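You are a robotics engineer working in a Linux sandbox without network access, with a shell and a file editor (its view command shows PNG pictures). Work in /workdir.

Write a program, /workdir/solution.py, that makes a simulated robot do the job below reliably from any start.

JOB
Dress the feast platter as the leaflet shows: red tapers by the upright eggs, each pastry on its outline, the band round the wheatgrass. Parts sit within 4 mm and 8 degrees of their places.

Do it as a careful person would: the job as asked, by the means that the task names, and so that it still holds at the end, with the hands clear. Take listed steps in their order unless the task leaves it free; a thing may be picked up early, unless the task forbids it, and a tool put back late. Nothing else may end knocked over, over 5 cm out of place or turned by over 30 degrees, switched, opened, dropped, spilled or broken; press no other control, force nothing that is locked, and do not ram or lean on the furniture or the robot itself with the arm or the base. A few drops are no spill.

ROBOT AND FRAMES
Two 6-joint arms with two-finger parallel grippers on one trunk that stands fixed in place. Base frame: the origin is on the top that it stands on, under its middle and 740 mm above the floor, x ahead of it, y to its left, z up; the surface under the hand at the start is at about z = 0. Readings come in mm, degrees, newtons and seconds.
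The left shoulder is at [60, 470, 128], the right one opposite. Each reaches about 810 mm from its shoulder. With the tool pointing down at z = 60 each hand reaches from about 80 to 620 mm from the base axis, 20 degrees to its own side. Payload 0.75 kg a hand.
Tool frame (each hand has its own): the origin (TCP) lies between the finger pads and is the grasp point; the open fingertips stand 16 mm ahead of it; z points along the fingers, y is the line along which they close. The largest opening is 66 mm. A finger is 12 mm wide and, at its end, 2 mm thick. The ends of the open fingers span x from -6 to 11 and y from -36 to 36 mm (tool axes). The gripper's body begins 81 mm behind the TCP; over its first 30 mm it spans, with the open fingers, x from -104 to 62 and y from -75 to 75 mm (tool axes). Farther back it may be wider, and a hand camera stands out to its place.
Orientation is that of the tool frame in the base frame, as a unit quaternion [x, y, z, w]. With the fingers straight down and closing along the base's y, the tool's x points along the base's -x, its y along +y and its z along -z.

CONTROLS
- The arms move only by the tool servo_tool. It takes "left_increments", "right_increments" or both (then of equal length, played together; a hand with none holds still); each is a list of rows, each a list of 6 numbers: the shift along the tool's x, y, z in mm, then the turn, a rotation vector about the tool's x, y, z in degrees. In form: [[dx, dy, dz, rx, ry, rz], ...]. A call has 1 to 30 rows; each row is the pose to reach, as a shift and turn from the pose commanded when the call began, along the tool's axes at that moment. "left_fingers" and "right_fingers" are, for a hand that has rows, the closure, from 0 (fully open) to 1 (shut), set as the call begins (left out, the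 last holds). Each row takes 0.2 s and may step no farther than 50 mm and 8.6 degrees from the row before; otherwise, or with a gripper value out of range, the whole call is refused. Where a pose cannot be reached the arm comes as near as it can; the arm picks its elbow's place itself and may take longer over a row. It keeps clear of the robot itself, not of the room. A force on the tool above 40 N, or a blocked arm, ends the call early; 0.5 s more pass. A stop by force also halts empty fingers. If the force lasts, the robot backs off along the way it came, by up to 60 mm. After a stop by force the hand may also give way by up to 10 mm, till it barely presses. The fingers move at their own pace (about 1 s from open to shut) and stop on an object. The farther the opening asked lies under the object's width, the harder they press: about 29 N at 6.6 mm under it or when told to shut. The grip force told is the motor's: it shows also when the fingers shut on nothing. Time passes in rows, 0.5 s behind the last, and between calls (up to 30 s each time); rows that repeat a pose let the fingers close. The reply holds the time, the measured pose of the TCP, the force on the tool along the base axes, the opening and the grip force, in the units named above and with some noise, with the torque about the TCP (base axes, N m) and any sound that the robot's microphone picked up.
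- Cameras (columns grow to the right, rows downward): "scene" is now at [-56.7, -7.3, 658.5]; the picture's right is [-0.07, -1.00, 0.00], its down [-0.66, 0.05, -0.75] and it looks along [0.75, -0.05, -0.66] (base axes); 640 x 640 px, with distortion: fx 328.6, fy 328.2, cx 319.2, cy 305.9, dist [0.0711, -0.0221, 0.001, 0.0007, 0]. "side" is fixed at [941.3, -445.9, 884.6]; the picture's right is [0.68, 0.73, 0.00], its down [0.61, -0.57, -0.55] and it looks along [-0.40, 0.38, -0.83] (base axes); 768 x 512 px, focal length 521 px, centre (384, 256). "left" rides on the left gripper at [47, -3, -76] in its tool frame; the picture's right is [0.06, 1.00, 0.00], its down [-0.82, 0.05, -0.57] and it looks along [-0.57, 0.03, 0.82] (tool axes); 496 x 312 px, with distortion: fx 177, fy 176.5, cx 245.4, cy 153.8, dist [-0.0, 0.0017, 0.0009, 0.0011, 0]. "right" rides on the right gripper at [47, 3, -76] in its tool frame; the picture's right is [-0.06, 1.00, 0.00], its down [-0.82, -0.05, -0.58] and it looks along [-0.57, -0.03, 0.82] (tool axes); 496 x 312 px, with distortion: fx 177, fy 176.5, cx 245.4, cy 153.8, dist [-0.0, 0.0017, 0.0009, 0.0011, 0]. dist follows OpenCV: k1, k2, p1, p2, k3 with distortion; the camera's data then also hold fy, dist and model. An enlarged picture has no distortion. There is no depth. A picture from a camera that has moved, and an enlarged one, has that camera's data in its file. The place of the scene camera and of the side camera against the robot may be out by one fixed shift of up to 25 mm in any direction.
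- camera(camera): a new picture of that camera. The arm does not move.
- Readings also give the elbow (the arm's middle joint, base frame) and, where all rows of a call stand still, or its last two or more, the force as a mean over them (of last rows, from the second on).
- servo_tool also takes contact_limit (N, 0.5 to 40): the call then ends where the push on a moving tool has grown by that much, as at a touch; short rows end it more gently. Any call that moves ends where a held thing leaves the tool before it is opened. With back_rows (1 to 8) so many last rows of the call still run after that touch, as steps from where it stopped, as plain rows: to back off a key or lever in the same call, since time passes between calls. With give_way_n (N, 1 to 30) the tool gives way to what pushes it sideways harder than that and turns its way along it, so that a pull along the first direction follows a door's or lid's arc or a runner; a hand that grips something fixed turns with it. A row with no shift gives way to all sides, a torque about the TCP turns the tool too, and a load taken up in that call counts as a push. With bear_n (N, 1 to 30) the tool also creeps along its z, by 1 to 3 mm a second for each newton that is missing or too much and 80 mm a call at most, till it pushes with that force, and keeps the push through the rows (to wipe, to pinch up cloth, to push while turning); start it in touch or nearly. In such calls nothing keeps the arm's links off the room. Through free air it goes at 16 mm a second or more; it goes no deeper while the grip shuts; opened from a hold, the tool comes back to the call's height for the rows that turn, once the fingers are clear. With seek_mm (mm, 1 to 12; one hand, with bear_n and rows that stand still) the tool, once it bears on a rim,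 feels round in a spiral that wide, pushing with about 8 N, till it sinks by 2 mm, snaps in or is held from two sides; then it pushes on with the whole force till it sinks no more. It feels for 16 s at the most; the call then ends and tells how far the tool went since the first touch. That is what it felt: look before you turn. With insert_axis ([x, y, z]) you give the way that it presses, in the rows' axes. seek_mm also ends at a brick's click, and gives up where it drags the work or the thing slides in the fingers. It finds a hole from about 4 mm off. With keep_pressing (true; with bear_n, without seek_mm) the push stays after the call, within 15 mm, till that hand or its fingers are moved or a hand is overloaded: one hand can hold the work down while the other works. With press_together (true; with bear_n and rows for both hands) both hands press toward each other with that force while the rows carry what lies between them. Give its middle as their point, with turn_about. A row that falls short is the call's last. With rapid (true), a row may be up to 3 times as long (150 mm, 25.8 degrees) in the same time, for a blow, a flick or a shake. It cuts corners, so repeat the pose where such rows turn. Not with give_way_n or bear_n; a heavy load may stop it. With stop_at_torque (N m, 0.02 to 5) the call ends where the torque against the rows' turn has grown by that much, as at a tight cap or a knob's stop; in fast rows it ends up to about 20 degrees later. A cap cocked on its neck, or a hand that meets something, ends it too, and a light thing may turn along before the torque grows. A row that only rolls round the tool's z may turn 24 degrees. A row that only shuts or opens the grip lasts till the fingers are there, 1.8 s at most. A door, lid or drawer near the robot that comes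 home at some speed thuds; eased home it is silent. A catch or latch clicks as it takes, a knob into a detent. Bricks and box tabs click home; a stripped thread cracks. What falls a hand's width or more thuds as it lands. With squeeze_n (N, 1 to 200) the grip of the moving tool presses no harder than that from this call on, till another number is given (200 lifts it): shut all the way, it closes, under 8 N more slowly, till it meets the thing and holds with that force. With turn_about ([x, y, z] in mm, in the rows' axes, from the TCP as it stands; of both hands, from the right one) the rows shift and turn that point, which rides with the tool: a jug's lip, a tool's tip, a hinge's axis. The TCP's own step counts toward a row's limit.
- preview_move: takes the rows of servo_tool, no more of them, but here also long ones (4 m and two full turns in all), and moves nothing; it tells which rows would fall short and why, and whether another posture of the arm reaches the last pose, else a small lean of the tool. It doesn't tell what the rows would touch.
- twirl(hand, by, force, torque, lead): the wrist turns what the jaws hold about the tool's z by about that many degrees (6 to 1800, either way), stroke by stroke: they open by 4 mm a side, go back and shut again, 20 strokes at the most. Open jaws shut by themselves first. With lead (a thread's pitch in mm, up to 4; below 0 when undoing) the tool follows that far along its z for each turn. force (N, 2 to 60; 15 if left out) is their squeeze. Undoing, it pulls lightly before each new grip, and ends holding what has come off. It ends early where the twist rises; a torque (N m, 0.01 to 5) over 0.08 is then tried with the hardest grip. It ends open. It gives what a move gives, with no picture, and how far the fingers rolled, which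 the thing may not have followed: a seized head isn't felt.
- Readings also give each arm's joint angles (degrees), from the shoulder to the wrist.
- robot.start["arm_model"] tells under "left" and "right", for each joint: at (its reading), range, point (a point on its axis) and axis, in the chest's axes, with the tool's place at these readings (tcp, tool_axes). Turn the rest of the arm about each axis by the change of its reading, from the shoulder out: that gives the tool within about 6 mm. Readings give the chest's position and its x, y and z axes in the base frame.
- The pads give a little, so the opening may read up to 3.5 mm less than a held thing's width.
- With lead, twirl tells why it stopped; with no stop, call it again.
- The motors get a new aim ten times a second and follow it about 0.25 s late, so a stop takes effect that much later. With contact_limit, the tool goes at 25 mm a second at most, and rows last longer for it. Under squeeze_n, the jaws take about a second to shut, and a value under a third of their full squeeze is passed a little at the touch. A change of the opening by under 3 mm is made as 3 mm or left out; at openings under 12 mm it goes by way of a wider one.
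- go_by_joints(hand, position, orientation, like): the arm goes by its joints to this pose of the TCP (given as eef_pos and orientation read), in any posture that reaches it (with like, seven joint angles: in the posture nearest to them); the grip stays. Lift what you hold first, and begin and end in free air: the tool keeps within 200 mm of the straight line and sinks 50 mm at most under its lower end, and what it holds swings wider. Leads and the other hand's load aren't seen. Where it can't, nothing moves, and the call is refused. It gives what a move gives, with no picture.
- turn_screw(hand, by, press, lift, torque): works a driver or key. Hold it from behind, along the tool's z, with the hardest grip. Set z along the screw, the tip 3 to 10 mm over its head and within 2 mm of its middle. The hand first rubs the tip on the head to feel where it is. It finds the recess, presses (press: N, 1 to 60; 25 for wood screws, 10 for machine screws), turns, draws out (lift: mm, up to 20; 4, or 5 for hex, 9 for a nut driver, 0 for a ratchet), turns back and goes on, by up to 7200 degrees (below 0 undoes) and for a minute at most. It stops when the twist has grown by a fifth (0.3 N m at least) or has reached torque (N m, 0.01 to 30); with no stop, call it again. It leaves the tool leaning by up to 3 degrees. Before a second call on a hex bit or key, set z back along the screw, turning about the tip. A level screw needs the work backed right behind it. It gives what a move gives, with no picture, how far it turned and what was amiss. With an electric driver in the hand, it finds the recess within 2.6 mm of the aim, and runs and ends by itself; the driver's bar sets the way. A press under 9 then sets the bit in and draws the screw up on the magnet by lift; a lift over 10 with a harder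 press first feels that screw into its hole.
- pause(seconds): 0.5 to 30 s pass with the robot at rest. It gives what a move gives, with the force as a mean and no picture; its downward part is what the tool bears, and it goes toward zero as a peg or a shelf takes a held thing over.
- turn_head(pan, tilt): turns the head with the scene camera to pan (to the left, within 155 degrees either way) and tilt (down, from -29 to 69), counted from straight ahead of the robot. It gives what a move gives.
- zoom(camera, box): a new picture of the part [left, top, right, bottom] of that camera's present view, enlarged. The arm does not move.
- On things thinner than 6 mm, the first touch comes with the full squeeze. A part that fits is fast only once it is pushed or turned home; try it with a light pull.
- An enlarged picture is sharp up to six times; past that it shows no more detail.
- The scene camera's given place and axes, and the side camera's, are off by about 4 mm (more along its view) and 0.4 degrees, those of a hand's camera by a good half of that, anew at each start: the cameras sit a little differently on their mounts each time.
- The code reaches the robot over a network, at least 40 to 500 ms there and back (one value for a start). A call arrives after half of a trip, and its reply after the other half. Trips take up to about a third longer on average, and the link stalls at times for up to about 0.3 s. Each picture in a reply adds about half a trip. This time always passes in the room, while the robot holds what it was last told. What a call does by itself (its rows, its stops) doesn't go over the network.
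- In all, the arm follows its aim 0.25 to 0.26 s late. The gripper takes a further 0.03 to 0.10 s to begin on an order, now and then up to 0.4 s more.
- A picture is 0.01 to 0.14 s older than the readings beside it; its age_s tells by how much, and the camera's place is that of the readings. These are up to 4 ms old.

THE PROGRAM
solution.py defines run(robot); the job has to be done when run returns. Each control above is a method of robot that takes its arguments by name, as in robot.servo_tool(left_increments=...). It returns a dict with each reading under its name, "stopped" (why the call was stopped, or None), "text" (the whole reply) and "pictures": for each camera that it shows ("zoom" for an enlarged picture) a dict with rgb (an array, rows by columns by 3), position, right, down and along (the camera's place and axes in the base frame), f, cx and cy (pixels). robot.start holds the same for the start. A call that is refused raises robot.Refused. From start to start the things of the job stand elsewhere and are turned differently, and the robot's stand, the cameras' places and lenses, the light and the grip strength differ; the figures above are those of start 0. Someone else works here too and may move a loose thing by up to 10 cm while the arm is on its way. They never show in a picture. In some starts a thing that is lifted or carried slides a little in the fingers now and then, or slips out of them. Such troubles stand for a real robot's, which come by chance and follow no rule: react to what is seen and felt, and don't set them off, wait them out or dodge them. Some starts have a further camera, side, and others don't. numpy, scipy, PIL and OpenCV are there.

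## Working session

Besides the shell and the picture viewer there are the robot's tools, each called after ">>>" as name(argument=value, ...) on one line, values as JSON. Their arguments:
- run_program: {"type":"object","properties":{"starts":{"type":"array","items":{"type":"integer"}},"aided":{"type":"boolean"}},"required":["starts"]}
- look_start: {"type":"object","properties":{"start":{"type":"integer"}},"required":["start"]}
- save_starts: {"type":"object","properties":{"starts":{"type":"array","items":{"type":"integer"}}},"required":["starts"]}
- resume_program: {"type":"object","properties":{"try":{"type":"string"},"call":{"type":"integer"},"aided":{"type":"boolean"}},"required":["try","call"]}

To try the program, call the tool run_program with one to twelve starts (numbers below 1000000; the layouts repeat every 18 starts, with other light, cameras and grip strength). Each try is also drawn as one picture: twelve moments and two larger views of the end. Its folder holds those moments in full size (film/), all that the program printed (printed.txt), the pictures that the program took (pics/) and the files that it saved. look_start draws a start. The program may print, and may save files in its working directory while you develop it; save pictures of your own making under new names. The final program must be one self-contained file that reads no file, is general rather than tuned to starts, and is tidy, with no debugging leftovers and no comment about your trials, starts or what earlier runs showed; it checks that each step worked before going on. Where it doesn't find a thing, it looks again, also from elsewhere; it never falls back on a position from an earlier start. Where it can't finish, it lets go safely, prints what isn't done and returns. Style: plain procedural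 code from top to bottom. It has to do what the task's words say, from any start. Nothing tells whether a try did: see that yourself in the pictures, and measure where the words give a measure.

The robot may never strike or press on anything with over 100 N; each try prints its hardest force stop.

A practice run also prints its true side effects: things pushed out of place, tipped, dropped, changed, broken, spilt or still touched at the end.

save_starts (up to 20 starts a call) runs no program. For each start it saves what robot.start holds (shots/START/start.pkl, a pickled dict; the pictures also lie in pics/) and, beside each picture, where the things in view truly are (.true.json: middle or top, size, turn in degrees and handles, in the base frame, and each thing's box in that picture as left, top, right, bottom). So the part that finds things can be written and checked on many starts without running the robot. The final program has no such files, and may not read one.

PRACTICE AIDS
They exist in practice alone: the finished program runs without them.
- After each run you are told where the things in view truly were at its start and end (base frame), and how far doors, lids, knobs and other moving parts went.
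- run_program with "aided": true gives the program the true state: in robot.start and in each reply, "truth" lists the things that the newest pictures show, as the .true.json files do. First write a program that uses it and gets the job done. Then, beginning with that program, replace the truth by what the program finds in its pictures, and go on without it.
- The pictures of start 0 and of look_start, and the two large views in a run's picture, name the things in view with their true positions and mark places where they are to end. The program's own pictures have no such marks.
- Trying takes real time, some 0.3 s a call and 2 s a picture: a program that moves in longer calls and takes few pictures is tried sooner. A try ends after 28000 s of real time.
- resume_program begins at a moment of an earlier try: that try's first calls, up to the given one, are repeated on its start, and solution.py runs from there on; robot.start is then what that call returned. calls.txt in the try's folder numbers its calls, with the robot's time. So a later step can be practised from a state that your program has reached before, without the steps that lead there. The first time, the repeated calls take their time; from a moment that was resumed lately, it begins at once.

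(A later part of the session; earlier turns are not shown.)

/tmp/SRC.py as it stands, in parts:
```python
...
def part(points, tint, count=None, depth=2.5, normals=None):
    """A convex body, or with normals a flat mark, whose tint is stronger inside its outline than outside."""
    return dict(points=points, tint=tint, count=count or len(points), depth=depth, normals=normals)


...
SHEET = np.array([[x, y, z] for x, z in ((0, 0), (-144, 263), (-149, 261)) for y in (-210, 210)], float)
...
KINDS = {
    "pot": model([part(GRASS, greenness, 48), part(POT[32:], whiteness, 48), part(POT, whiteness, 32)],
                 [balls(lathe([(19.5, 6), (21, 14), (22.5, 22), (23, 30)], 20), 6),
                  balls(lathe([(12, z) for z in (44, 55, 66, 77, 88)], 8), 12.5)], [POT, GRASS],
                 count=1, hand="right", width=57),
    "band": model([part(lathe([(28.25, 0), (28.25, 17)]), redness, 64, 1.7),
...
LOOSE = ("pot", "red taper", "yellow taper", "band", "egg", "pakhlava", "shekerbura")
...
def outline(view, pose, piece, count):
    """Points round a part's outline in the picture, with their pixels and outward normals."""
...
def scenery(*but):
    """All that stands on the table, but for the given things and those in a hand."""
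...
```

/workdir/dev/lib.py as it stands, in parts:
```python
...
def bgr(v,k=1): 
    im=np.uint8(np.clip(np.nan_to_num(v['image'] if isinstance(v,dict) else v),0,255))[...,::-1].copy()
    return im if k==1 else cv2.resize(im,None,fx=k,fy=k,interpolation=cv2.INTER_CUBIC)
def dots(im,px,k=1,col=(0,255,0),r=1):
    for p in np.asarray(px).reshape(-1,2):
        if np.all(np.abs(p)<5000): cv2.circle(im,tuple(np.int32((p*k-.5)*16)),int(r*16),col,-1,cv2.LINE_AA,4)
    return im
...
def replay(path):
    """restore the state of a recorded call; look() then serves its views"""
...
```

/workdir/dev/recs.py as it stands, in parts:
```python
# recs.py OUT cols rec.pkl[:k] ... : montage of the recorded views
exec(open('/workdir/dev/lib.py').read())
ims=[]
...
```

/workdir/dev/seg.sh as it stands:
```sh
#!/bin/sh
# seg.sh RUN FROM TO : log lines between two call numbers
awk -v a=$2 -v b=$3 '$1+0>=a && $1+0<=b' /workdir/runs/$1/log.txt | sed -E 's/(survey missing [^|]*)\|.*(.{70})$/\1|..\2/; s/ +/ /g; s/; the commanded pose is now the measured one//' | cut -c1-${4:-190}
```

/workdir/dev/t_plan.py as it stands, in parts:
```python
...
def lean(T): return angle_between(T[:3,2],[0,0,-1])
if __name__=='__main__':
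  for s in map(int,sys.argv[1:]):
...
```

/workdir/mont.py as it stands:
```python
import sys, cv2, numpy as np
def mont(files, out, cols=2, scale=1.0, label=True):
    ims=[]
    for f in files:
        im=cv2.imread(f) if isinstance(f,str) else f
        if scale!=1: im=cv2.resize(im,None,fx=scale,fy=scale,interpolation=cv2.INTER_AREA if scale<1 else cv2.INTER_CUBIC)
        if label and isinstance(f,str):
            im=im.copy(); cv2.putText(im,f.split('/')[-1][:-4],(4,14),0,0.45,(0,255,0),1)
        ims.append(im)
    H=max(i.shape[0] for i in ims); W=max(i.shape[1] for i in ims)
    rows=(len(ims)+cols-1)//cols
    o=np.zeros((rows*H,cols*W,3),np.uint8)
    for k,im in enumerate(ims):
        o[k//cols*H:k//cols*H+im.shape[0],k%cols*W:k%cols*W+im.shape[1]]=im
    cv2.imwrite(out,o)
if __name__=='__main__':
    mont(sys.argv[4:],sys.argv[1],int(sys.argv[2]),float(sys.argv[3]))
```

```bash
cd /workdir && dev/seg.sh 016_start6 495 566 | grep -v -E "route|survey" | cut -c1-150 | head -70; echo; dev/seg.sh 016_start6 222 287 | grep -v -E "route|survey" | cut -c1-150 | head -40
```

```text
 495/202 979s ADVANCE ('pakhlava',)
 495/202 979s plan pakhlava [405.5 365.1 10.2] ('lean 33 32 open 53.2 53.2 final 1', [[2.3, 1.9], [0.7, 0.7]])
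 497/203 987s inspect True change [-0.3 -0.2 0.7 1.1 -1. -0.4] err [-1.5 -1.1 -2.9] tilt 2/0
 497/203 987s plan pakhlava [405.2 364.8 10.8] ('lean 34 32 open 64.2 53.2 final 1', [[1.7, 1.9], [0.7, 0.7]])
 499/203 990s settle [ 0.1 0.6 -1.4] n 0 F [ 1.8 -0.4 3.2]
 501/203 993s settle [-0.7 0.5 -1.2] n 1 F [-3.8 3.3 -1.3]
 502/203 998s fingers {'left': (0.0, 35.5, 2.8)}
 505/205 1000s held SLID l0.51/0.9 s0.20/0.1 l0.70/0.9 l0.76/1.0 s0.78/0.1 gap 35.5 moved [-1.2 -0.2 2.2] [-3.2 -0.9 -5.6] err [-0. 0.2 -4.3] tilt 4/1
 505/205 1000s plan pakhlava [407.9 366.3 45.4] ('lean 34 31 open None 53.2 final 0', [[0.0, 0.8, 0.9, 1.6], [0.0, 0.0, 0.7, 0.7]])
 506/205 1008s STOPPED stopped in row 26 (left hand): the held thing left the tool
 509/206 1014s PRINT Trouble: the pakhlava is not in the hand
 510/206 1016s fingers {'left': (0.0, 0.0, 0.1)}
 511/206 1018s fingers {'left': (10.0, 10.1, 0.1)}
 518/209 1029s ADVANCE ('pakhlava',)
 518/209 1029s plan pakhlava [405.7 290.1 10.1] ('lean 32 32 open 64.2 64.2 final 1', [[1.1, 1.6], [1.7, 1.7]])
 520/210 1035s inspect True change [ 0.2 0.3 0.2 0.1 -0.2 -0.1] err [-0.7 -0.4 -3.4] tilt 1/0
 520/210 1035s plan pakhlava [405.8 290.4 10.3] ('lean 32 32 open 64.2 64.2 final 1', [[0.9, 1.6], [1.7, 1.7]])
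 522/210 1039s settle [ 0.1 0.7 -0.4] n 0 F [1.2 0.7 2.9]
 525/210 1043s settle [0.5 0.1 0.7] n 2 F [-4.6 0.8 -0.9]
 526/210 1047s fingers {'left': (0.0, 34.8, 3.9)}
 529/212 1050s held SLID l0.49/0.9 s0.51/0.9 l0.84/1.0 l0.83/1.0 s0.70/0.9 gap 34.8 moved [0.5 0.1 0.8] [ 3.8 -1.8 -6.8] err [-0.3 -0.3 -3.4] tilt 2/0
 529/212 1050s plan pakhlava [405.3 290.7 42.3] ('lean 32 34 open None 53.2 final 0', [[0.0, 1.2, 1.0, 2.2], [0.0, 0.0, 0.7, 0.7]])
 533/215 1054s held l0.82/1.0 s0.72/0.8 gap 34.8 moved [ 0.2 0.4 -0.2] [-0.2 0.3 -0.4] err [-0.9 -0.7 -3.5] tilt 1/2
 534/215 1058s settle [-0. 0. 0.] n 0 F [ 0. -0.2 2.3]
 535/216 1058s held l0.82/1.0 gap 34.8 moved [0. 0. 0.] [-0. -0. 0.] err [-0.5 -0.6 -3.7] tilt 0/2
 535/216 1058s lower 9 True [-0. 0. 0.] 0.3 deg
 536/216 1060s settle [ 0.2 0.6 -0.5] n 0 F [0.6 0. 2.2]
 537/217 1060s held l0.84/1.0 gap 34.8 moved [0. 0. 0.] [ 0. -0. 0.] err [-0.3 -0.1 -3.8] tilt 0/1
 537/217 1060s lower 1.5 True [ 0.2 0.6 -0.5] 0.2 deg
 538/217 1062s fingers {'left': (53.2, 52.8, 0.1)}
 543/220 1068s ADVANCE ('pakhlava',)
 543/220 1068s plan pakhlava [420.2 270.6 10.1] ('lean 32 32 open 64.2 64.2 final 1', [[1.2, 1.2], [0.7, 0.7]])
 545/221 1076s inspect True change [-0. -0.1 0.1 0.3 -0. -0.1] err [-0.4 -0.3 -3.5] tilt 0/0
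 545/221 1076s plan pakhlava [420.1 270.5 10.2] ('lean 32 32 open 64.2 64.2 final 1', [[0.9, 1.2], [0.7, 0.7]])
 547/221 1079s settle [-0.5 0.2 0.7] n 0 F [ 1.3 -0.7 3.9]
 548/221 1081s settle [ 0. -0.5 0.4] n 0 F [ 1. -0.5 2.8]
 549/221 1085s fingers {'left': (0.0, 35.0, 3.3)}
 552/223 1087s held SLID l0.56/0.9 s0.48/0.8 l0.84/0.9 l0.84/0.9 s0.72/0.8 gap 35.0 moved [-0.2 0.1 0.1] [ 3.4 -2.2 -6.8] err [-0.1 -0.6 -3.7] tilt 2/
 552/223 1087s plan pakhlava [420.5 271.5 45. ] ('lean 32 34 open None 53.2 final 0', [[0.0, 1.5, 0.9, 1.7], [0.0, 0.0, 0.7, 0.7]])
 556/226 1091s held l0.82/0.9 s0.76/0.9 gap 35.0 moved [0.2 0. 0.2] [ 0.3 -0.2 -0.2] err [-0.8 0.1 -3.4] tilt 0/2
 557/226 1094s settle [-0.6 -0. -1. ] n 0 F [-0.3 -0.2 1.8]
 558/227 1094s held l0.81/0.9 gap 35.0 moved [ 0. -0. 0.] [0. 0. 0.] err [-0. -0.7 -3.8] tilt 0/2
 558/227 1094s lower 9 True [-0.6 -0. -1. ] 0.2 deg
 559/227 1096s settle [-0.4 1. -1.5] n 0 F [-1.2 0.4 2.5]
 560/228 1096s held l0.81/0.9 gap 35.0 moved [-0. 0. 0.] [ 0. 0. -0.] err [ 0.2 -0.7 -3.7] tilt 0/1
 560/228 1096s lower 1.5 True [-0.4 1. -1.5] 0.2 deg
 561/228 1099s fingers {'left': (53.2, 53.0, 0.2)}
 566/231 1105s ADVANCE ('pakhlava',)
 566/231 1105s plan pakhlava [419.6 271. 10.1] ('lean 32 32 open 64.2 64.2 final 1', [[1.2, 1.2], [0.7, 0.7]])

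 225/101 438s ADVANCE ('red taper', 'yellow taper')
 229/102 456s settle [-0.9 -0.5 -1.5] n 0 F [ 0.4 -1.4 3.5]
 229/102 456s settle [ 0.2 -0.6 1.1] n 0 F [ 1. -0.1 3. ]
 230/102 459s fingers {'left': (0.0, 7.7, 12.8), 'right': (0.0, 6.5, 28.1)}
 231/102 464s STOPPED stopped in row 18 (right hand): the held thing left the tool
 232/102 467s fingers {'left': (16.0, 16.1, 0.0), 'right': (16.0, 16.1, 0.1)}
 234/103 468s platter moved [0.6 2.2 0.3]
 234/103 468s PRINT Trouble: turning the platter was stopped: stopped in row 18 (right hand): the held thing left the tool
 235/103 471s fingers {'left': (26.1, 25.9, 0.1)}
 238/103 480s fingers {'right': (26.1, 25.9, 0.1)}
 245/108 485s ADVANCE ('red taper', 'yellow taper')
 245/108 485s plan yellow taper [ 444.7 -424.1 10. ] ('lean 30 30 open 31 25 final 1', [[1.4, 1.3], [0.2, 0.2]])
 247/109 494s inspect True change [ 0.4 -0.4 -0.1 0.2 0.1 2.8] err [ 0.7 0.7 -1.3] tilt 0/0
 247/109 494s plan yellow taper [ 445.1 -424.6 9.9] ('lean 30 30 open 31 25 final 1', [[1.0, 1.3], [0.2, 0.2]])
 249/109 499s settle [-0.9 0.8 -1.1] n 0 F [0.6 0.1 3.8]
 250/109 500s settle [-0.5 0.4 -0.9] n 0 F [ 1. -0.8 2.3]
 251/109 504s fingers {'right': (0.0, 11.0, 12.2)}
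 254/111 507s held r0.46/0.8 s0.81/0.8 gap 11.0 moved [-0.6 -0.1 -0.3] [ 0.3 0.6 -0.3] err [ 1.2 0.8 -0.9] tilt 1/1
 254/111 507s plan yellow taper [ 446. -425. 71.4] ('lean 30 31 open None 31 final 1', [[0.0, 2.4], [0.0, 0.0]])
 258/114 513s held r0.51/0.9 s0.89/0.6 gap 11.0 moved [ 0.5 0.1 -0.2] [-0.1 -0.1 -0. ] err [-0.1 0.2 -0.4] tilt 0/1
 265/114 525s settle [ 2.7 1. 10.6] n 6 F [-10.9 -5.5 -1.5]
 265/114 525s PRINT Trouble: something is in the way of the yellow taper
 267/114 528s fingers {'right': (0.0, 11.0, 12.1)}
 267/114 528s plan yellow taper [580.5 -69. 65.9] ('lean 31 30 open None 31 final 1', [[0.0, 2.0], [0.0, 0.0]])
 272/117 537s held r0.37/0.9 s0.81/0.8 r0.38/1.0 r0.25/1.0 s0.82/0.8 gap 11.0 moved [-0.5 -0.1 -0.1] [-0.2 -0.5 0.2] err [ 1.1 0.8 -0.7] tilt 1/1
 273/117 541s settle [0.4 0.2 1.5] n 0 F [ 1.5 -0.8 2.5]
 274/118 541s held r0.36/0.9 r0.35/1.0 r0.21/1.0 gap 11.0 moved [ 0. -0. -0.] [0. 0. 0.] err [ 2.1 0.4 -0.8] tilt 0/1
 274/118 541s lower 22 True [0.4 0.2 1.5] 0.2 deg
 275/118 543s settle [ 0.4 -0.2 0.9] n 0 F [ 1.1 -0.7 3.1]
 276/119 543s held r0.36/0.9 r0.37/0.9 r0.24/1.0 gap 11.0 moved [ 0. 0. -0.] [ 0. 0. -0.] err [ 0.8 0.1 -0.3] tilt 0/1
 276/119 543s lower 4 True [ 0.4 -0.2 0.9] 0.2 deg
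 277/119 546s fingers {'right': (31.0, 31.0, 0.0)}
 279/119 550s fingers {'right': (41.0, 41.0, 0.0)}
 287/125 556s ADVANCE ('red taper', 'yellow taper')
 287/125 556s plan yellow taper [ 569.3 -568.6 0. ] ('lean 30 30 open 31 31 final 1', [[1.2, 1.8], [0.5, 0.5]])
```

```bash
cd /workdir && dev/seg.sh 016_start7 130 290 | grep -v -E "route|settle|lower|ADVANCE" | cut -c1-170 | head -60; echo; dev/seg.sh 016_start9 85 200 | grep -E "survey|plan|PRINT" | cut -c1-170 | head -20
```

```text
 133/ 71 229s survey missing {} | yel 96.1/0
 133/ 71 229s plan pot [ 479.2 -307.1 10.2] ('lean 25 25 open 66 66 final 1', [[3.6, 3.0], [0.0, 0.0]])
 135/ 72 236s inspect True change [ 0.6 -0.2 0.2 -0.4 -0.5 1.5] err [ 0.5 0.1 -4.1] tilt 1/0
 135/ 72 236s plan pot [ 479.7 -307.4 10.4] ('lean 24 25 open 66 66 final 1', [[3.3, 3.0], [0.0, 0.0]])
 139/ 72 245s fingers {'right': (0.0, 55.8, 8.2)}
 141/ 73 248s held s0.42/1.0 gap 55.8 moved [ 0. -0.2 0.3] [-0.3 -0.7 -0.2] err [ 0.2 0.2 -4.7] tilt 1/0
 141/ 73 248s plan pot [ 479.6 -307.3 93.8] ('lean 24 26 open None 66 final 1', [[0.0, 4.5], [0.0, 0.0]])
 144/ 75 253s held s0.46/0.4 gap 55.8 moved [ 0.1 0.1 -0. ] [-0.2 0.9 -0.4] err [ 0.3 0.3 -3.8] tilt 1/2
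 146/ 76 257s held s0.64/0.4 gap 55.8 moved [-0. 0. 0.] [-0. 0. -0.] err [-0.1 0.2 -4.2] tilt 0/1
 148/ 77 259s held s0.67/0.3 gap 55.8 moved [-0. -0. -0.] [-0. 0. -0.] err [-0.4 -0.1 -3.8] tilt 0/1
 149/ 77 262s fingers {'right': (66.0, 66.0, 0.1)}
 153/ 79 271s survey missing {} | yel 96.1/0 pot 0.4/0
 153/ 79 271s plan yellow taper [351.8 9.1 5. ] ('lean 10 10 open 31 31 final 1', [[0.7, 0.1], [0.0, 0.0]])
 156/ 80 280s inspect False change [ 0. 0. -0. 0. -0. 0.] 
 156/ 80 280s PRINT Trouble: the yellow taper is no longer where it was
 158/ 80 284s fingers {'right': (40.9, 41.1, 0.0)}
 166/ 85 293s survey missing {} | yel 96.1/0 pot 0.4/0
 166/ 85 293s plan yellow taper [351.8 9.1 5. ] ('lean 20 20 open 31 31 final 1', [[0.8, 0.4], [0.2, 0.2]])
 168/ 86 301s inspect False change [-0. 0. -0. 0. 0. 0.] 
 168/ 86 301s PRINT Trouble: the yellow taper is no longer where it was
 170/ 86 305s fingers {'right': (40.9, 40.8, 0.0)}
 177/ 91 312s survey missing {} | yel 96.1/0 pot 0.4/0
 177/ 91 312s plan yellow taper [351.8 9.1 5. ] ('lean 20 20 open 31 31 final 1', [[0.8, 0.8], [0.5, 0.5]])
 179/ 92 321s inspect False change [ 0. 0. -0. 0. -0. -0.] 
 179/ 92 321s PRINT Trouble: the yellow taper is no longer where it was
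 181/ 92 325s fingers {'right': (40.3, 40.1, 0.1)}
 188/ 97 332s survey missing {} | yel 96.1/0 pot 0.4/0
 188/ 97 332s plan band [ 443.1 -232.5 10.2] ('lean 35 35 open 66.0 66.0 final 1', [[2.8, 1.9], [0.0, 0.0]])
 190/ 98 340s inspect True change [-1. 0.4 0.5 0.9 0.3 -1.9] err [ 0.6 -0.5 0.2] tilt 1/0
 190/ 98 340s plan band [ 442.1 -232.2 10.7] ('lean 36 35 open 66.0 66.0 final 1', [[2.4, 1.9], [0.0, 0.0]])
 194/ 98 349s fingers {'right': (0.0, 55.4, 3.1)}
 197/100 352s held r0.62/0.9 s0.57/0.9 gap 55.4 moved [ 0.1 -0. 0.4] [ 0. 0.5 -0.5] err [ 1.1 -0.3 -0.9] tilt 1/1
 197/100 352s plan band [ 441.6 -231. 87.6] ('lean 37 35 open None 66.0 final 1', [[0.0, 5.2], [0.0, 0.0]])
 201/103 357s held r0.62/1.0 s0.69/0.5 gap 55.4 moved [-0. -0. 0.1] [ 0. -0.3 -0.1] err [-0.2 0.3 -0.8] tilt 0/1
 209/104 367s held r0.61/0.9 gap 55.4 moved [ 0. 0. -0.] [ 0. -0. 0.] err [ 0.5 0.2 -0.9] tilt 1/0
 209/104 367s plan band [466.2 11.4 110.6] ('lean 36 35 open None 66.0 final 1', [[0.0, 4.9], [0.0, 0.0]])
 213/107 369s held r0.59/0.9 s0.70/0.5 gap 55.4 moved [-0.1 0. 0.1] [ 0.1 -0.2 -0.1] err [-0.1 -0.2 -0.3] tilt 0/1
 216/108 373s held r0.59/0.9 gap 55.4 moved [ 0. -0. -0.] [-0. -0. -0.] err [ 0.2 -0.4 -0.1] tilt 0/1
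 218/109 376s held r0.68/0.5 gap 56.1 moved [ 0. 0. -0.] [0. 0. 0.] err [-0.4 -0.6 -0.6] tilt 0/1
 219/109 378s fingers {'right': (66.0, 66.0, 0.0)}
 224/112 387s survey missing {} | ban 0.8/0 yel 96.1/0 pot 0.4/0
 224/112 387s plan yellow taper [351.8 9.1 5. ] ('lean 10 10 open 31 31 final 1', [[0.6, 0.2], [0.2, 0.2]])
 226/113 395s inspect False change [ 0. 0. -0. 0. 0. 0.] 
 226/113 395s PRINT Trouble: the yellow taper is no longer where it was
 228/113 399s fingers {'right': (40.3, 40.1, 0.0)}
 235/118 407s survey missing {} | ban 0.8/0 yel 96.1/0 pot 0.4/0
 235/118 407s plan yellow taper [351.8 9.1 5. ] ('lean 20 20 open 31 31 final 1', [[0.9, 0.5], [0.0, 0.0]])
 237/119 415s inspect False change [ 0. -0. 0. 0. -0. 0.] 
 237/119 415s PRINT Trouble: the yellow taper is no longer where it was
 239/119 420s fingers {'right': (41.3, 41.1, 0.1)}
 246/124 427s survey missing {} | ban 0.8/0 yel 96.1/0 pot 0.4/0
 246/124 427s plan yellow taper [351.8 9.1 5. ] ('lean 20 20 open 31 31 final 1', [[0.8, 0.7], [0.0, 0.0]])
 248/125 436s inspect False change [ 0. 0. 0. 0. -0. -0.] 
 248/125 436s PRINT Trouble: the yellow taper is no longer where it was
 250/125 440s fingers {'right': (42.3, 42.2, 0.1)}
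 257/130 447s survey missing {} | ban 0.8/0 yel 96.1/0 pot 0.4/0
 257/130 447s plan yellow taper [ 379.1 -240. 10. ] ('lean 10 10 open 31 31 final 1', [[1.3, 1.0], [0.0, 0.0]])
 259/131 454s inspect True change [ 0.5 -0. 0. -0. -0.3 6.7] err [ 0.8 -0.2 -1.2] tilt 0/0
 259/131 454s plan yellow taper [ 379.7 -240.1 10. ] ('lean 10 10 open 31 31 final 1', [[1.1, 1.0], [0.0, 0.0]])
 263/131 464s fingers {'right': (0.0, 11.2, 8.7)}

 89/ 53 151s survey missing {} | pak 49.9/62
 89/ 53 151s plan pakhlava [351.7 13.5 5.1] ('lean 5 5 open 53.2 53.2 final 1', [[1.1, 0.4], [0.3, 0.3]])
 91/ 54 159s PRINT Trouble: the pakhlava is no longer where it was
 100/ 59 169s survey missing {} | pak 49.9/62
 100/ 59 169s plan pot [ 502.9 -372.5 10.2] ('lean 30 30 open 66 66 final 1', [[3.1, 2.2], [0.0, 0.0]])
 102/ 60 174s plan pot [ 504. -373.3 10.5] ('lean 29 30 open 66 66 final 1', [[2.7, 2.2], [0.0, 0.0]])
 109/ 61 187s plan pot [ 504.5 -374.9 97.3] ('lean 29 31 open None 66 final 1', [[0.0, 4.2], [0.0, 0.0]])
 127/ 67 214s survey missing {} | pot 0.6/0 pak 49.9/62
 127/ 67 214s plan pakhlava [351.7 13.5 5.1] ('lean 5 5 open 53.2 53.2 final 1', [[0.9, 0.1], [0.3, 0.3]])
 129/ 68 221s PRINT Trouble: the pakhlava is no longer where it was
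 138/ 73 231s survey missing {} | pot 0.6/0 pak 49.9/62
 138/ 73 231s plan pakhlava [351.7 13.5 5.1] ('lean 5 5 open 53.2 53.2 final 1', [[1.2, 0.2], [0.3, 0.3]])
 140/ 74 239s PRINT Trouble: the pakhlava is no longer where it was
 149/ 79 249s survey missing {} | pot 0.6/0 pak 49.9/62
 149/ 79 249s plan pakhlava [351.7 13.5 5.1] ('lean 5 5 open 53.2 53.2 final 1', [[1.0, 0.4], [0.3, 0.3]])
 151/ 80 256s PRINT Trouble: the pakhlava is no longer where it was
 160/ 85 266s survey missing {} | pot 0.6/0 pak 49.9/62
 160/ 85 266s plan band [ 543.2 -257. 10.2] ('lean 15 15 open 66.0 66.0 final 1', [[2.1, 2.2], [0.0, 0.0]])
 162/ 86 272s plan band [ 541.8 -256.6 10.5] ('lean 16 15 open 66.0 66.0 final 1', [[2.0, 2.2], [0.0, 0.0]])
 169/ 88 283s plan band [ 540.1 -256. 86.5] ('lean 15 14 open None 66.0 final 0', [[0.0, 2.2, 0.9, 1.7], [0.0, 0.0, 0.0, 0.0]])
```

```bash
cd /workdir && ls runs/016_start7 | grep survey | head -4; ls runs/016_start9 | grep survey | head -4; dev/seg.sh 016_start7 0 133 | cut -c1-150; dev/seg.sh 016_start9 0 89 | cut -c1-150; cat > /tmp/v1.py <<'E'
exec(open('/workdir/dev/lib.py').read())
def overlay(path,k=0,size=640):
    r=replay(path); v=r['views'][k]; im=bgr(v)
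    for t in scenery():
        if t['kind'] in LOOSE+('leaflet',):
            for p in (KINDS[t['kind']]['parts'] if t['kind']!='leaflet' else [part(SHEET,None,200)]): dots(im,outline(v,t['pose'],p,p['count'])[1],1,(255,255,0),.9)
    return cv2.resize(im,(size,size*im.shape[0]//im.shape[1]))
if __name__=='__main__':
    cv2.imwrite('/tmp/a.png',np.hstack([overlay(*( (p.split(':')[0],int(p.split(':')[1])) if ':' in p else (p,))) for p in sys.argv[1:]]))
E
cp /tmp/v1.py dev/ov.py; python3 dev/ov.py $(ls runs/016_start7/rec015*survey.pkl | head -1) $(ls runs/016_start9/rec012*survey.pkl | head -1)
```

```text
rec0010_survey.pkl
rec0039_survey.pkl
rec0065_survey.pkl
rec0075_survey.pkl
rec0010_survey.pkl
rec0039_survey.pkl
rec0065_survey.pkl
rec0073_survey.pkl
 7/ 3 11s platter [465.6 10.1] off [-9.4 -4.9 0. ]
 18/ 14 11s survey missing {} | yel 96.0/1
 39/ 24 72s calibrated left [-1.1 0.6 0.2 3.4 0.2 -0.4]
 44/ 29 72s survey missing {} | yel 96.0/1
 65/ 39 124s calibrated right [-0.2 -0.1 -0.3 0.9 -0.9 1. ]
 67/ 41 124s survey missing {} | yel 96.0/1
 67/ 41 124s ADVANCE ('pot',)
 67/ 41 124s plan yellow taper [352.2 9. 5. ] ('lean 10 10 open 31 31 final 1', [[0.5, 0.1], [0.0, 0.0]])
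 70/ 42 134s inspect False change [ 0. -0. 0. 0. -0. -0.] 
 70/ 42 134s PRINT Trouble: the yellow taper is no longer where it was
 72/ 42 138s fingers {'right': (40.9, 41.1, 0.2)}
 80/ 47 146s survey missing {} | yel 96.0/1
 80/ 47 146s ADVANCE ('pot',)
 80/ 47 146s plan yellow taper [352.2 9. 5. ] ('lean 10 10 open 31 31 final 1', [[0.6, 0.3], [0.0, 0.0]])
 83/ 48 156s inspect True change [ 7.1 -8.5 0. 0.1 -1. -3.7] 
 83/ 48 156s plan yellow taper [359.9 1. 5.1] ('lean 11 10 open 31 31 final 1', [[0.4, 0.3], [0.0, 0.0]])
 85/ 48 160s settle [-0.2 -0.8 1.2] n 0 F [0.3 1.7 3.2]
 86/ 48 162s settle [-0.4 -0.4 0.8] n 0 F [0.8 2.2 3.4]
 87/ 48 166s fingers {'right': (0.0, 0.0, 0.1)}
 87/ 48 166s PRINT Trouble: the fingers missed the yellow taper
 89/ 48 168s fingers {'right': (0.0, 0.0, 0.1)}
 90/ 48 170s fingers {'right': (10.0, 9.9, 0.0)}
 100/ 56 178s survey missing {} | yel 96.3/0
 100/ 56 178s ADVANCE ('pot',)
 100/ 56 178s plan yellow taper [351.6 8.9 5. ] ('lean 10 10 open 31 31 final 1', [[1.0, 0.2], [0.2, 0.2]])
 102/ 57 188s inspect True change [14.4 -4.9 0.1 0.9 -1.8 7.3] 
 102/ 57 188s plan yellow taper [365.3 2.2 5.2] ('lean 12 10 open 31 31 final 1', [[0.7, 0.2], [0.2, 0.2]])
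 104/ 57 192s settle [ 0.4 -1.2 0.3] n 0 F [2.9 3. 2.7]
 108/ 57 197s settle [ 0.2 -0.8 0.2] n 3 F [-5.1 -8. -2.2]
 109/ 57 201s fingers {'right': (0.0, 0.0, 0.1)}
 109/ 57 201s PRINT Trouble: the fingers missed the yellow taper
 111/ 57 203s fingers {'right': (0.0, 0.0, 0.4)}
 112/ 57 206s fingers {'right': (10.0, 9.9, 0.1)}
 122/ 65 213s survey missing {} | yel 96.1/0
 122/ 65 213s ADVANCE ('pot',)
 122/ 65 213s plan pot [ 456.4 -370.4 10.1] ('lean 30 30 open 66 66 final 1', [[3.1, 2.3], [0.0, 0.0]])
 124/ 66 221s inspect False change [ 0. -0. -0. 0. 0. 0.] 
 124/ 66 221s PRINT Trouble: the pot is no longer where it was
 126/ 66 224s fingers {'right': (66.0, 66.0, 0.0)}
 133/ 71 229s survey missing {} | yel 96.1/0
 133/ 71 229s ADVANCE ('pot',)
 133/ 71 229s plan pot [ 479.2 -307.1 10.2] ('lean 25 25 open 66 66 final 1', [[3.6, 3.0], [0.0, 0.0]])
 7/ 3 11s platter [503.8 -29. ] off [-4.2 14. 0. ]
 18/ 14 11s survey missing {} | pak 49.9/62
 39/ 24 68s calibrated left [-1.4 -0.3 -0. 4.1 -0.6 -1.5]
 44/ 29 68s survey missing {} | pak 49.9/62
 65/ 39 116s calibrated right [ 0.6 0.5 -0. -1.5 1.9 -1.6]
 67/ 41 116s survey missing {} | pak 49.9/62
 67/ 41 116s ADVANCE ('pot',)
 67/ 41 116s plan pakhlava [351.7 13.5 5.1] ('lean 5 5 open 53.2 53.2 final 1', [[0.9, 0.1], [0.3, 0.3]])
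 69/ 42 123s inspect False change [ 0. 0. -0. 0. 0. -0.] 
 69/ 42 123s PRINT Trouble: the pakhlava is no longer where it was
 70/ 42 125s fingers {'left': (63.0, 63.1, 0.0)}
 78/ 47 133s survey missing {} | pak 49.9/62
 78/ 47 133s ADVANCE ('pot',)
 78/ 47 133s plan pakhlava [351.7 13.5 5.1] ('lean 5 5 open 53.2 53.2 final 1', [[1.4, 0.3], [0.3, 0.3]])
 80/ 48 141s inspect False change [ 0. -0. 0. 0. -0. -0.] 
 80/ 48 141s PRINT Trouble: the pakhlava is no longer where it was
 81/ 48 143s fingers {'left': (63.0, 63.1, 0.0)}
 89/ 53 151s survey missing {} | pak 49.9/62
 89/ 53 151s ADVANCE ('pot',)
 89/ 53 151s plan pakhlava [351.7 13.5 5.1] ('lean 5 5 open 53.2 53.2 final 1', [[1.1, 0.4], [0.3, 0.3]])
```

View /tmp/a.png

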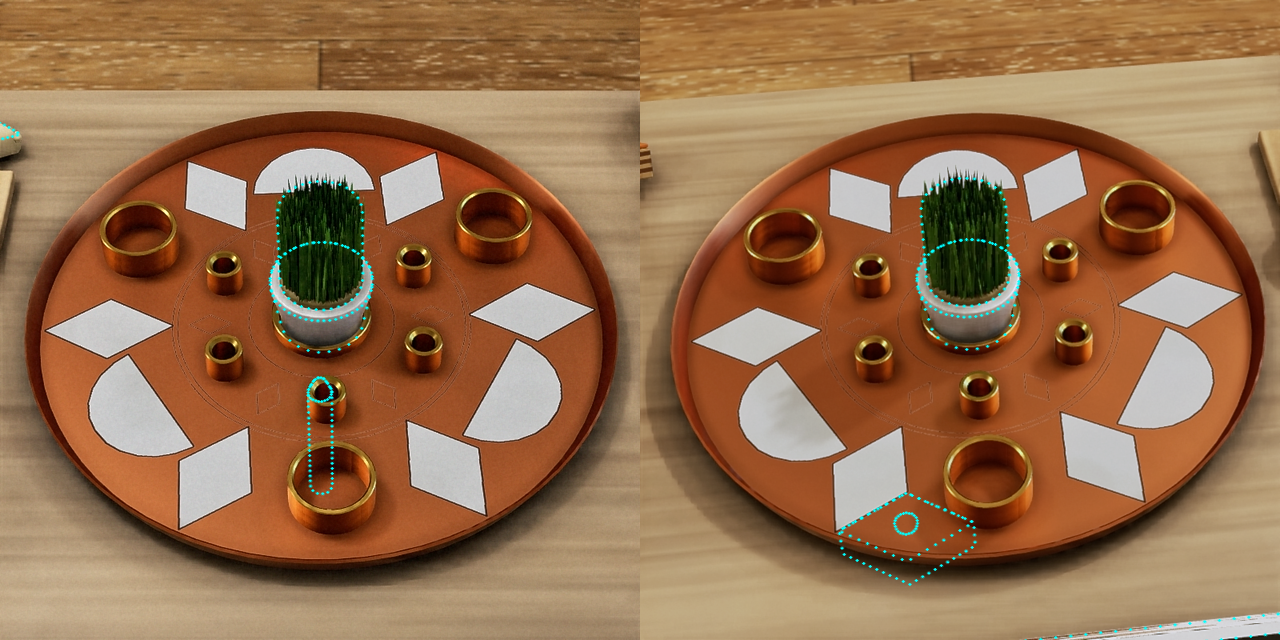

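```bash
cd /workdir && dev/seg.sh 016_start10 400 1080 | grep -E "PRINT|plan|SLID|False|stroke|fingers .'left': .0.0, [^}]*\)}$" | grep -v "'right'" | sed -E 's/open .* final/f/; s/stopped in row/row/' | cut -c1-160 | head -90
```

```text
 406/157 752s plan egg [ 697.5 -389.2 45.3] ('lean 20 20 f 1', [[0.0, 1.4], [0.0, 0.0]])
 425/165 784s plan pakhlava [525.9 349.5 10.2] ('lean 8 8 f 1', [[0.6, 0.4], [0.0, 0.0]])
 427/166 790s plan pakhlava [526.4 349.5 10.4] ('lean 7 8 f 1', [[0.3, 0.4], [0.0, 0.0]])
 431/166 799s fingers {'left': (0.0, 33.3, 3.4)}
 434/168 801s plan pakhlava [528.3 348.9 45.7] ('lean 8 9 f 1', [[0.0, 4.9], [0.0, 0.0]])
 450/176 825s plan pakhlava [429.1 344.3 10.2] ('lean 9 9 f 1', [[0.5, 0.5], [0.7, 0.7]])
 452/177 831s plan pakhlava [429. 344.5 10.5] ('lean 9 9 f 1', [[0.1, 0.5], [0.7, 0.7]])
 458/177 842s fingers {'left': (0.0, 35.8, 2.5)}
 461/179 844s held SLID l0.29/0.9 s0.11/0.8 l0.67/1.0 l0.72/1.0 s0.68/0.9 gap 33.9 moved [0.5 0.2 5.3] [ 3.3 -1.7 -12. ] err [-2. -0.8 -3.5] tilt 3/2
 461/179 844s plan pakhlava [428.3 342.2 39.2] ('lean 9 10 f 0', [[0.0, 0.1, 0.2, 0.9], [0.0, 0.0, 0.3, 0.3]])
 476/187 860s plan pakhlava [480.8 330.3 10.1] ('lean 17 17 f 1', [[0.5, 0.5], [0.3, 0.3]])
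 478/188 867s plan pakhlava [480.9 330.5 10.5] ('lean 16 17 f 1', [[0.2, 0.5], [0.3, 0.3]])
 482/188 875s fingers {'left': (0.0, 34.6, 3.3)}
 485/190 877s plan pakhlava [481.4 332.2 44.8] ('lean 16 18 f 1', [[0.0, 2.0], [0.0, 0.0]])
 500/197 900s plan pakhlava [433.2 269.5 10.2] ('lean 9 9 f 1', [[0.5, 0.5], [0.7, 0.7]])
 502/198 906s plan pakhlava [433.2 269.9 10.5] ('lean 9 9 f 1', [[0.1, 0.5], [0.7, 0.7]])
 506/198 915s fingers {'left': (0.0, 36.2, 2.8)}
 509/200 916s plan pakhlava [432.9 270.9 48.3] ('lean 9 9 f 1', [[0.0, 4.4], [0.0, 0.0]])
 521/204 934s held SLID l0.11/0.9 l0.24/0.9 l0.42/1.0 gap 33.9 moved [ 0. 0. -0.] [ 0. 0. -0.] err [ 0.1 -0.6 4.4] tilt 1/0
 521/204 934s lower 9 False [ 0.2 -0.2 -0.9] 0.5 deg
 521/204 934s plan pakhlava [388. -46.7 13.1] ('lean 9 9 f 1', [[0.0, 4.1], [0.0, 0.0]])
 529/208 941s held SLID l0.13/0.8 l0.27/0.9 l0.48/0.9 gap 33.9 moved [ 0. -0. -0.] [-0. 0. 0.] err [ 0.5 -0.2 4.3] tilt 0/0
 529/208 941s lower 9 False [-0.4 0.3 -1. ] 0.5 deg
 529/208 941s plan pakhlava [387.4 -46.1 13. ] ('lean 9 9 f 1', [[0.0, 4.1], [0.0, 0.0]])
 539/212 951s held SLID l0.16/0.9 l0.29/0.9 l0.48/1.0 gap 33.9 moved [0. 0. 0.] [ 0. 0. -0.] err [0.7 0.1 3.2] tilt 0/0
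 539/212 951s lower 9 False [-0.3 -0.5 -1. ] 0.5 deg
 539/212 951s plan pakhlava [387.5 -47. 13. ] ('lean 10 9 f 1', [[0.0, 4.1], [0.0, 0.0]])
 543/215 953s held SLID l0.30/0.8 s0.12/0.5 l0.34/0.8 l0.49/0.9 s0.45/0.6 gap 33.9 moved [-0.1 0.3 5.7] [ 2.5 -3.8 -12.5] err [-0.4 -0.7 -2.6] tilt 3/1
 543/215 953s lower 9 False [-0.1 2.1 14.2] 13.4 deg
 543/215 953s PRINT Trouble: the pakhlava could not be lined up
 544/215 956s fingers {'left': (0.0, 33.9, 3.6)}
 544/215 956s plan pakhlava [387.7 -44.3 28.2] ('lean 9 12 f 1', [[0.0, 0.7], [0.0, 0.0]])
 567/223 986s plan pakhlava [533.9 199.8 10.2] ('lean 9 9 f 1', [[0.6, 1.4], [0.7, 0.7]])
 569/224 994s plan pakhlava [533.9 199.9 10.4] ('lean 9 9 f 1', [[0.2, 1.4], [0.7, 0.7]])
 575/224 1005s fingers {'left': (0.0, 35.5, 2.7)}
 576/224 1007s PRINT Trouble: a move was stopped: row 3 (left hand): the held thing left the tool
 577/224 1009s fingers {'left': (0.0, 33.9, 2.8)}
 577/224 1009s plan pakhlava [533.9 199.9 10.4] ('lean 9 10 f 1', [[0.0, 0.8], [0.0, 0.0]])
 581/227 1010s held SLID l0.20/0.8 s0.14/0.7 l0.22/0.9 l0.56/1.0 s0.71/0.9 gap 33.9 moved [-1.6 0.8 10.2] [ 1.5 -1.9 -13.6] err [-1.2 -0.6 -3. ] tilt 1/1
 581/227 1010s lower 9 False [ 2.7 -0.5 24.8] 14.0 deg
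 581/227 1010s plan pakhlava [512.7 209.5 43.8] ('lean 10 10 f 1', [[0.0, 0.3], [0.0, 0.0]])
 597/232 1028s lower 1.5 False [ 2.2 -0.7 5.7] 0.7 deg
 597/232 1028s plan pakhlava [512.2 209.3 17.2] ('lean 11 10 f 1', [[0.0, 0.2], [0.0, 0.0]])
 622/240 1056s plan pakhlava [529.9 274.5 10.3] ('lean 9 9 f 1', [[0.9, 1.8], [0.7, 0.7]])
 624/241 1063s plan pakhlava [530.1 274.6 10.5] ('lean 9 9 f 1', [[0.5, 1.8], [0.7, 0.7]])
 631/241 1075s fingers {'left': (0.0, 36.2, 2.9)}
 632/241 1078s PRINT Trouble: a move was stopped: row 6 (left hand): the held thing left the tool
 633/241 1080s fingers {'left': (0.0, 0.0, 19.6)}
 640/244 1088s plan pakhlava [530.5 272.8 10.3] ('lean 9 9 f 1', [[0.9, 0.9], [2.9, 2.9]])
 642/245 1096s plan pakhlava [530.5 272.8 10.3] ('lean 9 9 f 1', [[0.6, 0.9], [2.9, 2.9]])
 651/245 1111s fingers {'left': (0.0, 36.5, 3.3)}
 652/245 1113s PRINT Trouble: a move was stopped: row 4 (left hand): the held thing left the tool
 653/245 1115s fingers {'left': (0.0, 0.0, 11.4)}
 660/248 1124s plan pakhlava [527.3 273.4 10.2] ('lean 9 9 f 1', [[0.9, 2.8], [0.7, 0.7]])
 662/249 1132s plan pakhlava [527.3 273.1 10.4] ('lean 10 9 f 1', [[0.7, 2.8], [0.7, 0.7]])
 670/249 1144s fingers {'left': (0.0, 35.8, 2.4)}
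 671/249 1146s PRINT Trouble: a move was stopped: row 4 (left hand): the held thing left the tool
 672/249 1148s fingers {'left': (0.0, 34.2, 1.3)}
 672/249 1148s plan pakhlava [527.3 273.1 10.4] ('lean 10 9 f 1', [[0.0, 0.7], [0.0, 0.0]])
 676/252 1150s held SLID l0.19/0.8 s0.17/0.7 l0.30/1.0 l0.51/1.0 s0.65/0.9 gap 34.2 moved [ 0.4 -0.3 7.5] [ -2. 1.8 -12.7] 
 676/252 1150s lower 9 False [ 1.7 -4.2 22.1] 13.1 deg
 676/252 1150s plan pakhlava [526.7 310.8 41.1] ('lean 9 9 f 1', [[0.0, 0.6], [0.0, 0.0]])
 697/260 1176s plan pakhlava [423.2 198.3 10. ] ('lean 12 13 f 1', [[1.5, 2.2], [1.2, 1.2]])
 699/261 1184s plan pakhlava [422.9 197.6 10.4] ('lean 13 13 f 1', [[1.2, 2.2], [1.2, 1.2]])
 710/261 1201s fingers {'left': (0.0, 35.8, 3.2)}
 713/263 1203s plan pakhlava [419.1 198.5 39.7] ('lean 14 13 f 1', [[0.0, 6.7], [0.0, 0.0]])
 747/273 1271s PRINT Trouble: turning the platter was stopped: row 6 (right hand): the held thing left the tool
 766/278 1320s PRINT Trouble: turning the platter was stopped: row 6 (right hand): the held thing left the tool
 787/283 1374s stroke -57 got -53.5 centre [-1.6 -5.7] [(141, 14), (285, 28)]
 798/285 1401s stroke -58 got -56.0 centre [-1.6 -0.7] [(143, 14), (287, 28)]
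 810/287 1429s stroke -60 got -59.2 centre [-1.6 0.2] [(135, 28), (287, 28)]
 815/290 1440s plan pakhlava [510.6 209.8 10.2] ('lean 8 8 f 1', [[0.5, 0.3], [0.0, 0.0]])
 817/291 1448s plan pakhlava [510.3 209.2 10.3] ('lean 9 8 f 1', [[0.1, 0.3], [0.0, 0.0]])
 824/291 1460s fingers {'left': (0.0, 33.6, 3.1)}
 827/293 1462s plan pakhlava [507.4 208.6 42. ] ('lean 9 8 f 1', [[0.0, 1.2], [0.0, 0.0]])
 845/300 1490s plan pakhlava [436. 329.8 10.3] ('lean 16 17 f 1', [[0.8, 0.7], [0.3, 0.3]])
 847/301 1495s plan pakhlava [436.3 329.7 10.4] ('lean 17 17 f 1', [[0.5, 0.7], [0.3, 0.3]])
 856/301 1509s fingers {'left': (0.0, 34.6, 2.8)}
 859/303 1511s plan pakhlava [436.5 329.2 44.6] ('lean 17 15 f 1', [[0.0, 1.0], [0.0, 0.0]])
 880/310 1545s plan pakhlava [524.6 315.2 10. ] ('lean 17 17 f 1', [[0.9, 0.9], [0.7, 0.7]])
 882/311 1551s plan pakhlava [525.1 315.3 10.5] ('lean 18 17 f 1', [[0.7, 0.9], [0.7, 0.7]])
 886/311 1560s fingers {'left': (0.0, 35.2, 2.6)}
 889/313 1561s held SLID l0.43/0.9 s0.22/0.4 l0.65/1.0 l0.76/1.0 s0.84/0.3 gap 34.9 moved [-0.5 0.1 -0.7] [ 3.2 -0.4 9.9] 
 889/313 1561s plan pakhlava [525. 316.5 45.4] ('lean 17 16 f 0', [[0.0, 1.2, 0.3, 1.3], [0.0, 0.0, 0.7, 0.7]])
 907/320 1590s plan pakhlava [435.1 329. 10. ] ('lean 17 17 f 1', [[0.7, 0.9], [0.7, 0.7]])
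 909/321 1595s plan pakhlava [435.1 329.7 10.5] ('lean 17 17 f 1', [[0.4, 0.9], [0.7, 0.7]])
 915/321 1606s fingers {'left': (0.0, 35.2, 3.3)}
 918/323 1608s held SLID l0.46/1.0 s0.33/0.6 l0.61/1.0 l0.72/1.0 s0.57/0.5 gap 34.9 moved [-0.1 0.2 -0.3] [ 2.2 -1.4 9.2] 
 918/323 1608s plan pakhlava [435.4 330.8 44.9] ('lean 17 15 f 0', [[0.0, 1.7, 0.3, 1.2], [0.0, 0.0, 0.7, 0.7]])
 919/323 1614s PRINT Trouble: the pakhlava slipped out
```

```bash
cd /workdir && for s in 0 4 5 11 2; do echo "== $s"; grep -E "PRINT|plan (she|pak)|stroke" runs/016_start$s/log.txt | grep -B2 -A3 "no way" | sed -E 's/ +/ /g; s/stopped in row/row/' | cut -c1-150; done; grep -E "plan she" runs/016_start10/log.txt | tail -n 12 | head -5 | cut -c1-150
```

```text
== 0
 990/444 1704s plan shekerbura [680.5 175.8 0.5] ('lean 40 40 open 66 66 final 0', [[2.0, 1.3, 0.6, 1.3], [0.5, 0.5, 0.3, 0.3]])
 999/446 1717s plan shekerbura [682.5 175.4 39.4] None
 999/446 1717s PRINT Trouble: no way was found to move the shekerbura
1000/446 1719s plan shekerbura [682.5 175.4 39.4] None
1000/446 1719s PRINT Trouble: no way was found to move the shekerbura
1009/450 1731s plan shekerbura [683.6 176.2 0.1] ('lean 40 40 open 66 66 final 0', [[3.6, 1.5, 0.7, 1.4], [0.5, 0.5, 0.3, 0.3]])
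1011/451 1740s plan shekerbura [683.5 176.3 0.4] ('lean 40 40 open 66 66 final 0', [[3.1, 1.5, 0.7, 1.4], [0.5, 0.5, 0.3, 0.3]])
1019/453 1751s plan shekerbura [683.6 176.3 33.2] ('lean 40 40 open None 66 final 0', [[0.0, 1.4, 1.1, 2.3], [0.0, 0.0, 0.3, 0.3]])
== 4
 632/243 1276s plan shekerbura [587.1 284.3 10.8] ('lean 7 5 open 55 49 final 1', [[0.3, 0.6], [0.3, 0.3]])
 640/245 1288s plan shekerbura [590.4 284. 51.8] None
 640/245 1288s PRINT Trouble: no way was found to move the shekerbura
 641/245 1291s plan shekerbura [590.4 284. 51.8] None
 641/245 1291s PRINT Trouble: no way was found to move the shekerbura
 649/248 1303s plan shekerbura [592.3 283.8 10.1] ('lean 5 5 open 55 49 final 1', [[0.7, 1.1], [0.3, 0.3]])
 651/249 1312s plan shekerbura [591. 283.2 10.8] ('lean 7 5 open 55 49 final 1', [[0.5, 1.1], [0.3, 0.3]])
 658/251 1323s plan shekerbura [591.9 283.9 48. ] ('lean 7 5 open None 44 final 1', [[0.0, 4.4], [0.0, 0.0]])
== 5
 660/255 1132s plan shekerbura [604. 289.9 10.8] ('lean 7 5 open 55 49 final 1', [[0.4, 0.4], [0.3, 0.3]])
 667/257 1142s plan shekerbura [604.5 290.1 46.6] None
 667/257 1142s PRINT Trouble: no way was found to move the shekerbura
 668/257 1144s plan shekerbura [604.5 290.1 46.6] None
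 668/257 1144s PRINT Trouble: no way was found to move the shekerbura
 676/260 1155s plan shekerbura [605.7 290. 10.1] ('lean 5 5 open 55 49 final 1', [[1.0, 0.5], [0.3, 0.3]])
 678/261 1163s plan shekerbura [604.7 289.4 10.8] ('lean 7 5 open 55 49 final 1', [[0.8, 0.5], [0.3, 0.3]])
 687/263 1174s plan shekerbura [604.4 290.1 45.2] ('lean 7 6 open None 44 final 1', [[0.0, 4.3], [0.0, 0.0]])
--
 779/293 1362s plan shekerbura [683.9 281.3 0.6] ('lean 33 32 open 66 66 final 0', [[2.7, 2.1, 0.8, 2.2], [1.9, 1.9, 0.3, 0.3]])
 790/295 1377s plan shekerbura [688.8 282.1 38.6] None
 790/295 1377s PRINT Trouble: no way was found to move the shekerbura
 791/295 1380s plan shekerbura [688.8 282.1 38.6] None
 791/295 1380s PRINT Trouble: no way was found to move the shekerbura
 798/297 1391s plan shekerbura [686.5 283.4 0. ] ('lean 40 40 open 55 66 final 0', [[4.1, 1.5, 1.1, 2.8], [0.8, 0.8, 0.3, 0.3]])
 800/298 1401s plan shekerbura [684.8 284.2 0.5] ('lean 39 40 open 55 66 final 0', [[3.1, 1.5, 1.1, 2.8], [0.8, 0.8, 0.3, 0.3]])
 810/300 1414s plan shekerbura [684.8 284.2 32. ] ('lean 39 40 open None 55 final 0', [[0.0, 2.2, 1.2, 3.4], [0.0, 0.0, 0.0, 0.0]])
== 11
1012/411 1809s plan shekerbura [663.8 408.4 7.7] ('lean 16 24 open 55 55 final 0', [[0.4, 0.8, 0.9, 1.9], [0.0, 0.0, 0.0, 0.0]])
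1024/413 1825s plan shekerbura [664.4 407.1 44.2] None
1024/413 1825s PRINT Trouble: no way was found to move the shekerbura
1025/413 1828s plan shekerbura [664.4 407.1 44.2] None
1025/413 1828s PRINT Trouble: no way was found to move the shekerbura
1038/421 1839s plan shekerbura [667.5 408.4 5.5] ('lean 17 24 open 66 55 final 0', [[1.3, 0.9, 1.2, 2.0], [0.0, 0.0, 0.3, 0.3]])
1040/422 1854s plan shekerbura [665. 407.8 7.2] ('lean 16 24 open 55 55 final 0', [[0.6, 0.9, 1.2, 2.0], [0.0, 0.0, 0.3, 0.3]])
1050/424 1868s plan shekerbura [665.4 407.4 42.4] ('lean 16 24 open None 55 final 0', [[0.0, 2.7, 1.1, 2.4], [0.0, 0.0, 0.3, 0.3]])
== 2
 691/259 1340s plan pakhlava [681.8 344.1 0.8] ('lean 17 17 open 53.2 53.2 final 1', [[0.5, 0.5], [0.7, 0.7]])
 705/261 1359s plan pakhlava [683.5 342.7 40.1] None
 705/261 1359s PRINT Trouble: no way was found to move the pakhlava
 706/261 1363s plan pakhlava [683.5 342.7 40.1] None
 706/261 1363s PRINT Trouble: no way was found to move the pakhlava
 707/261 1365s PRINT Trouble: a move was stopped: row 5 (left hand): the held thing left the tool; the commanded pose is now the measured one
 714/264 1374s plan pakhlava [690. 347. 0.1] ('lean 17 17 open 53.2 53.2 final 1', [[2.1, 1.1], [0.7, 0.7]])
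 716/265 1383s plan pakhlava [690.3 347.1 0.3] ('lean 18 17 open 53.2 53.2 final 1', [[1.4, 1.1], [0.7, 0.7]])
 964/336 1680s  plan shekerbura [604.6 284.4  10.1] ('lean 40 40 open 55 49 final 1', [[1.9, 2.4], [0.0, 0.0]])
 966/337 1687s  plan shekerbura [604.1 284.8  10.5] ('lean 40 40 open 55 49 final 1', [[1.4, 2.4], [0.0, 0.0]])
 981/339 1706s  plan shekerbura [603.9 285.   43. ] ('lean 40 41 open None 44 final 1', [[0.0, 4.1], [0.0, 0.0]])
1021/352 1795s  plan shekerbura [703.  206.3   4.3] ('lean 50 57 open 66 66 final 0', [[7.8, 8.3, 0.1, 0.7], [7.1, 7.1, 0.3, 0.3]])
1023/353 1803s  plan shekerbura [697.2 209.4   7.2] None
```

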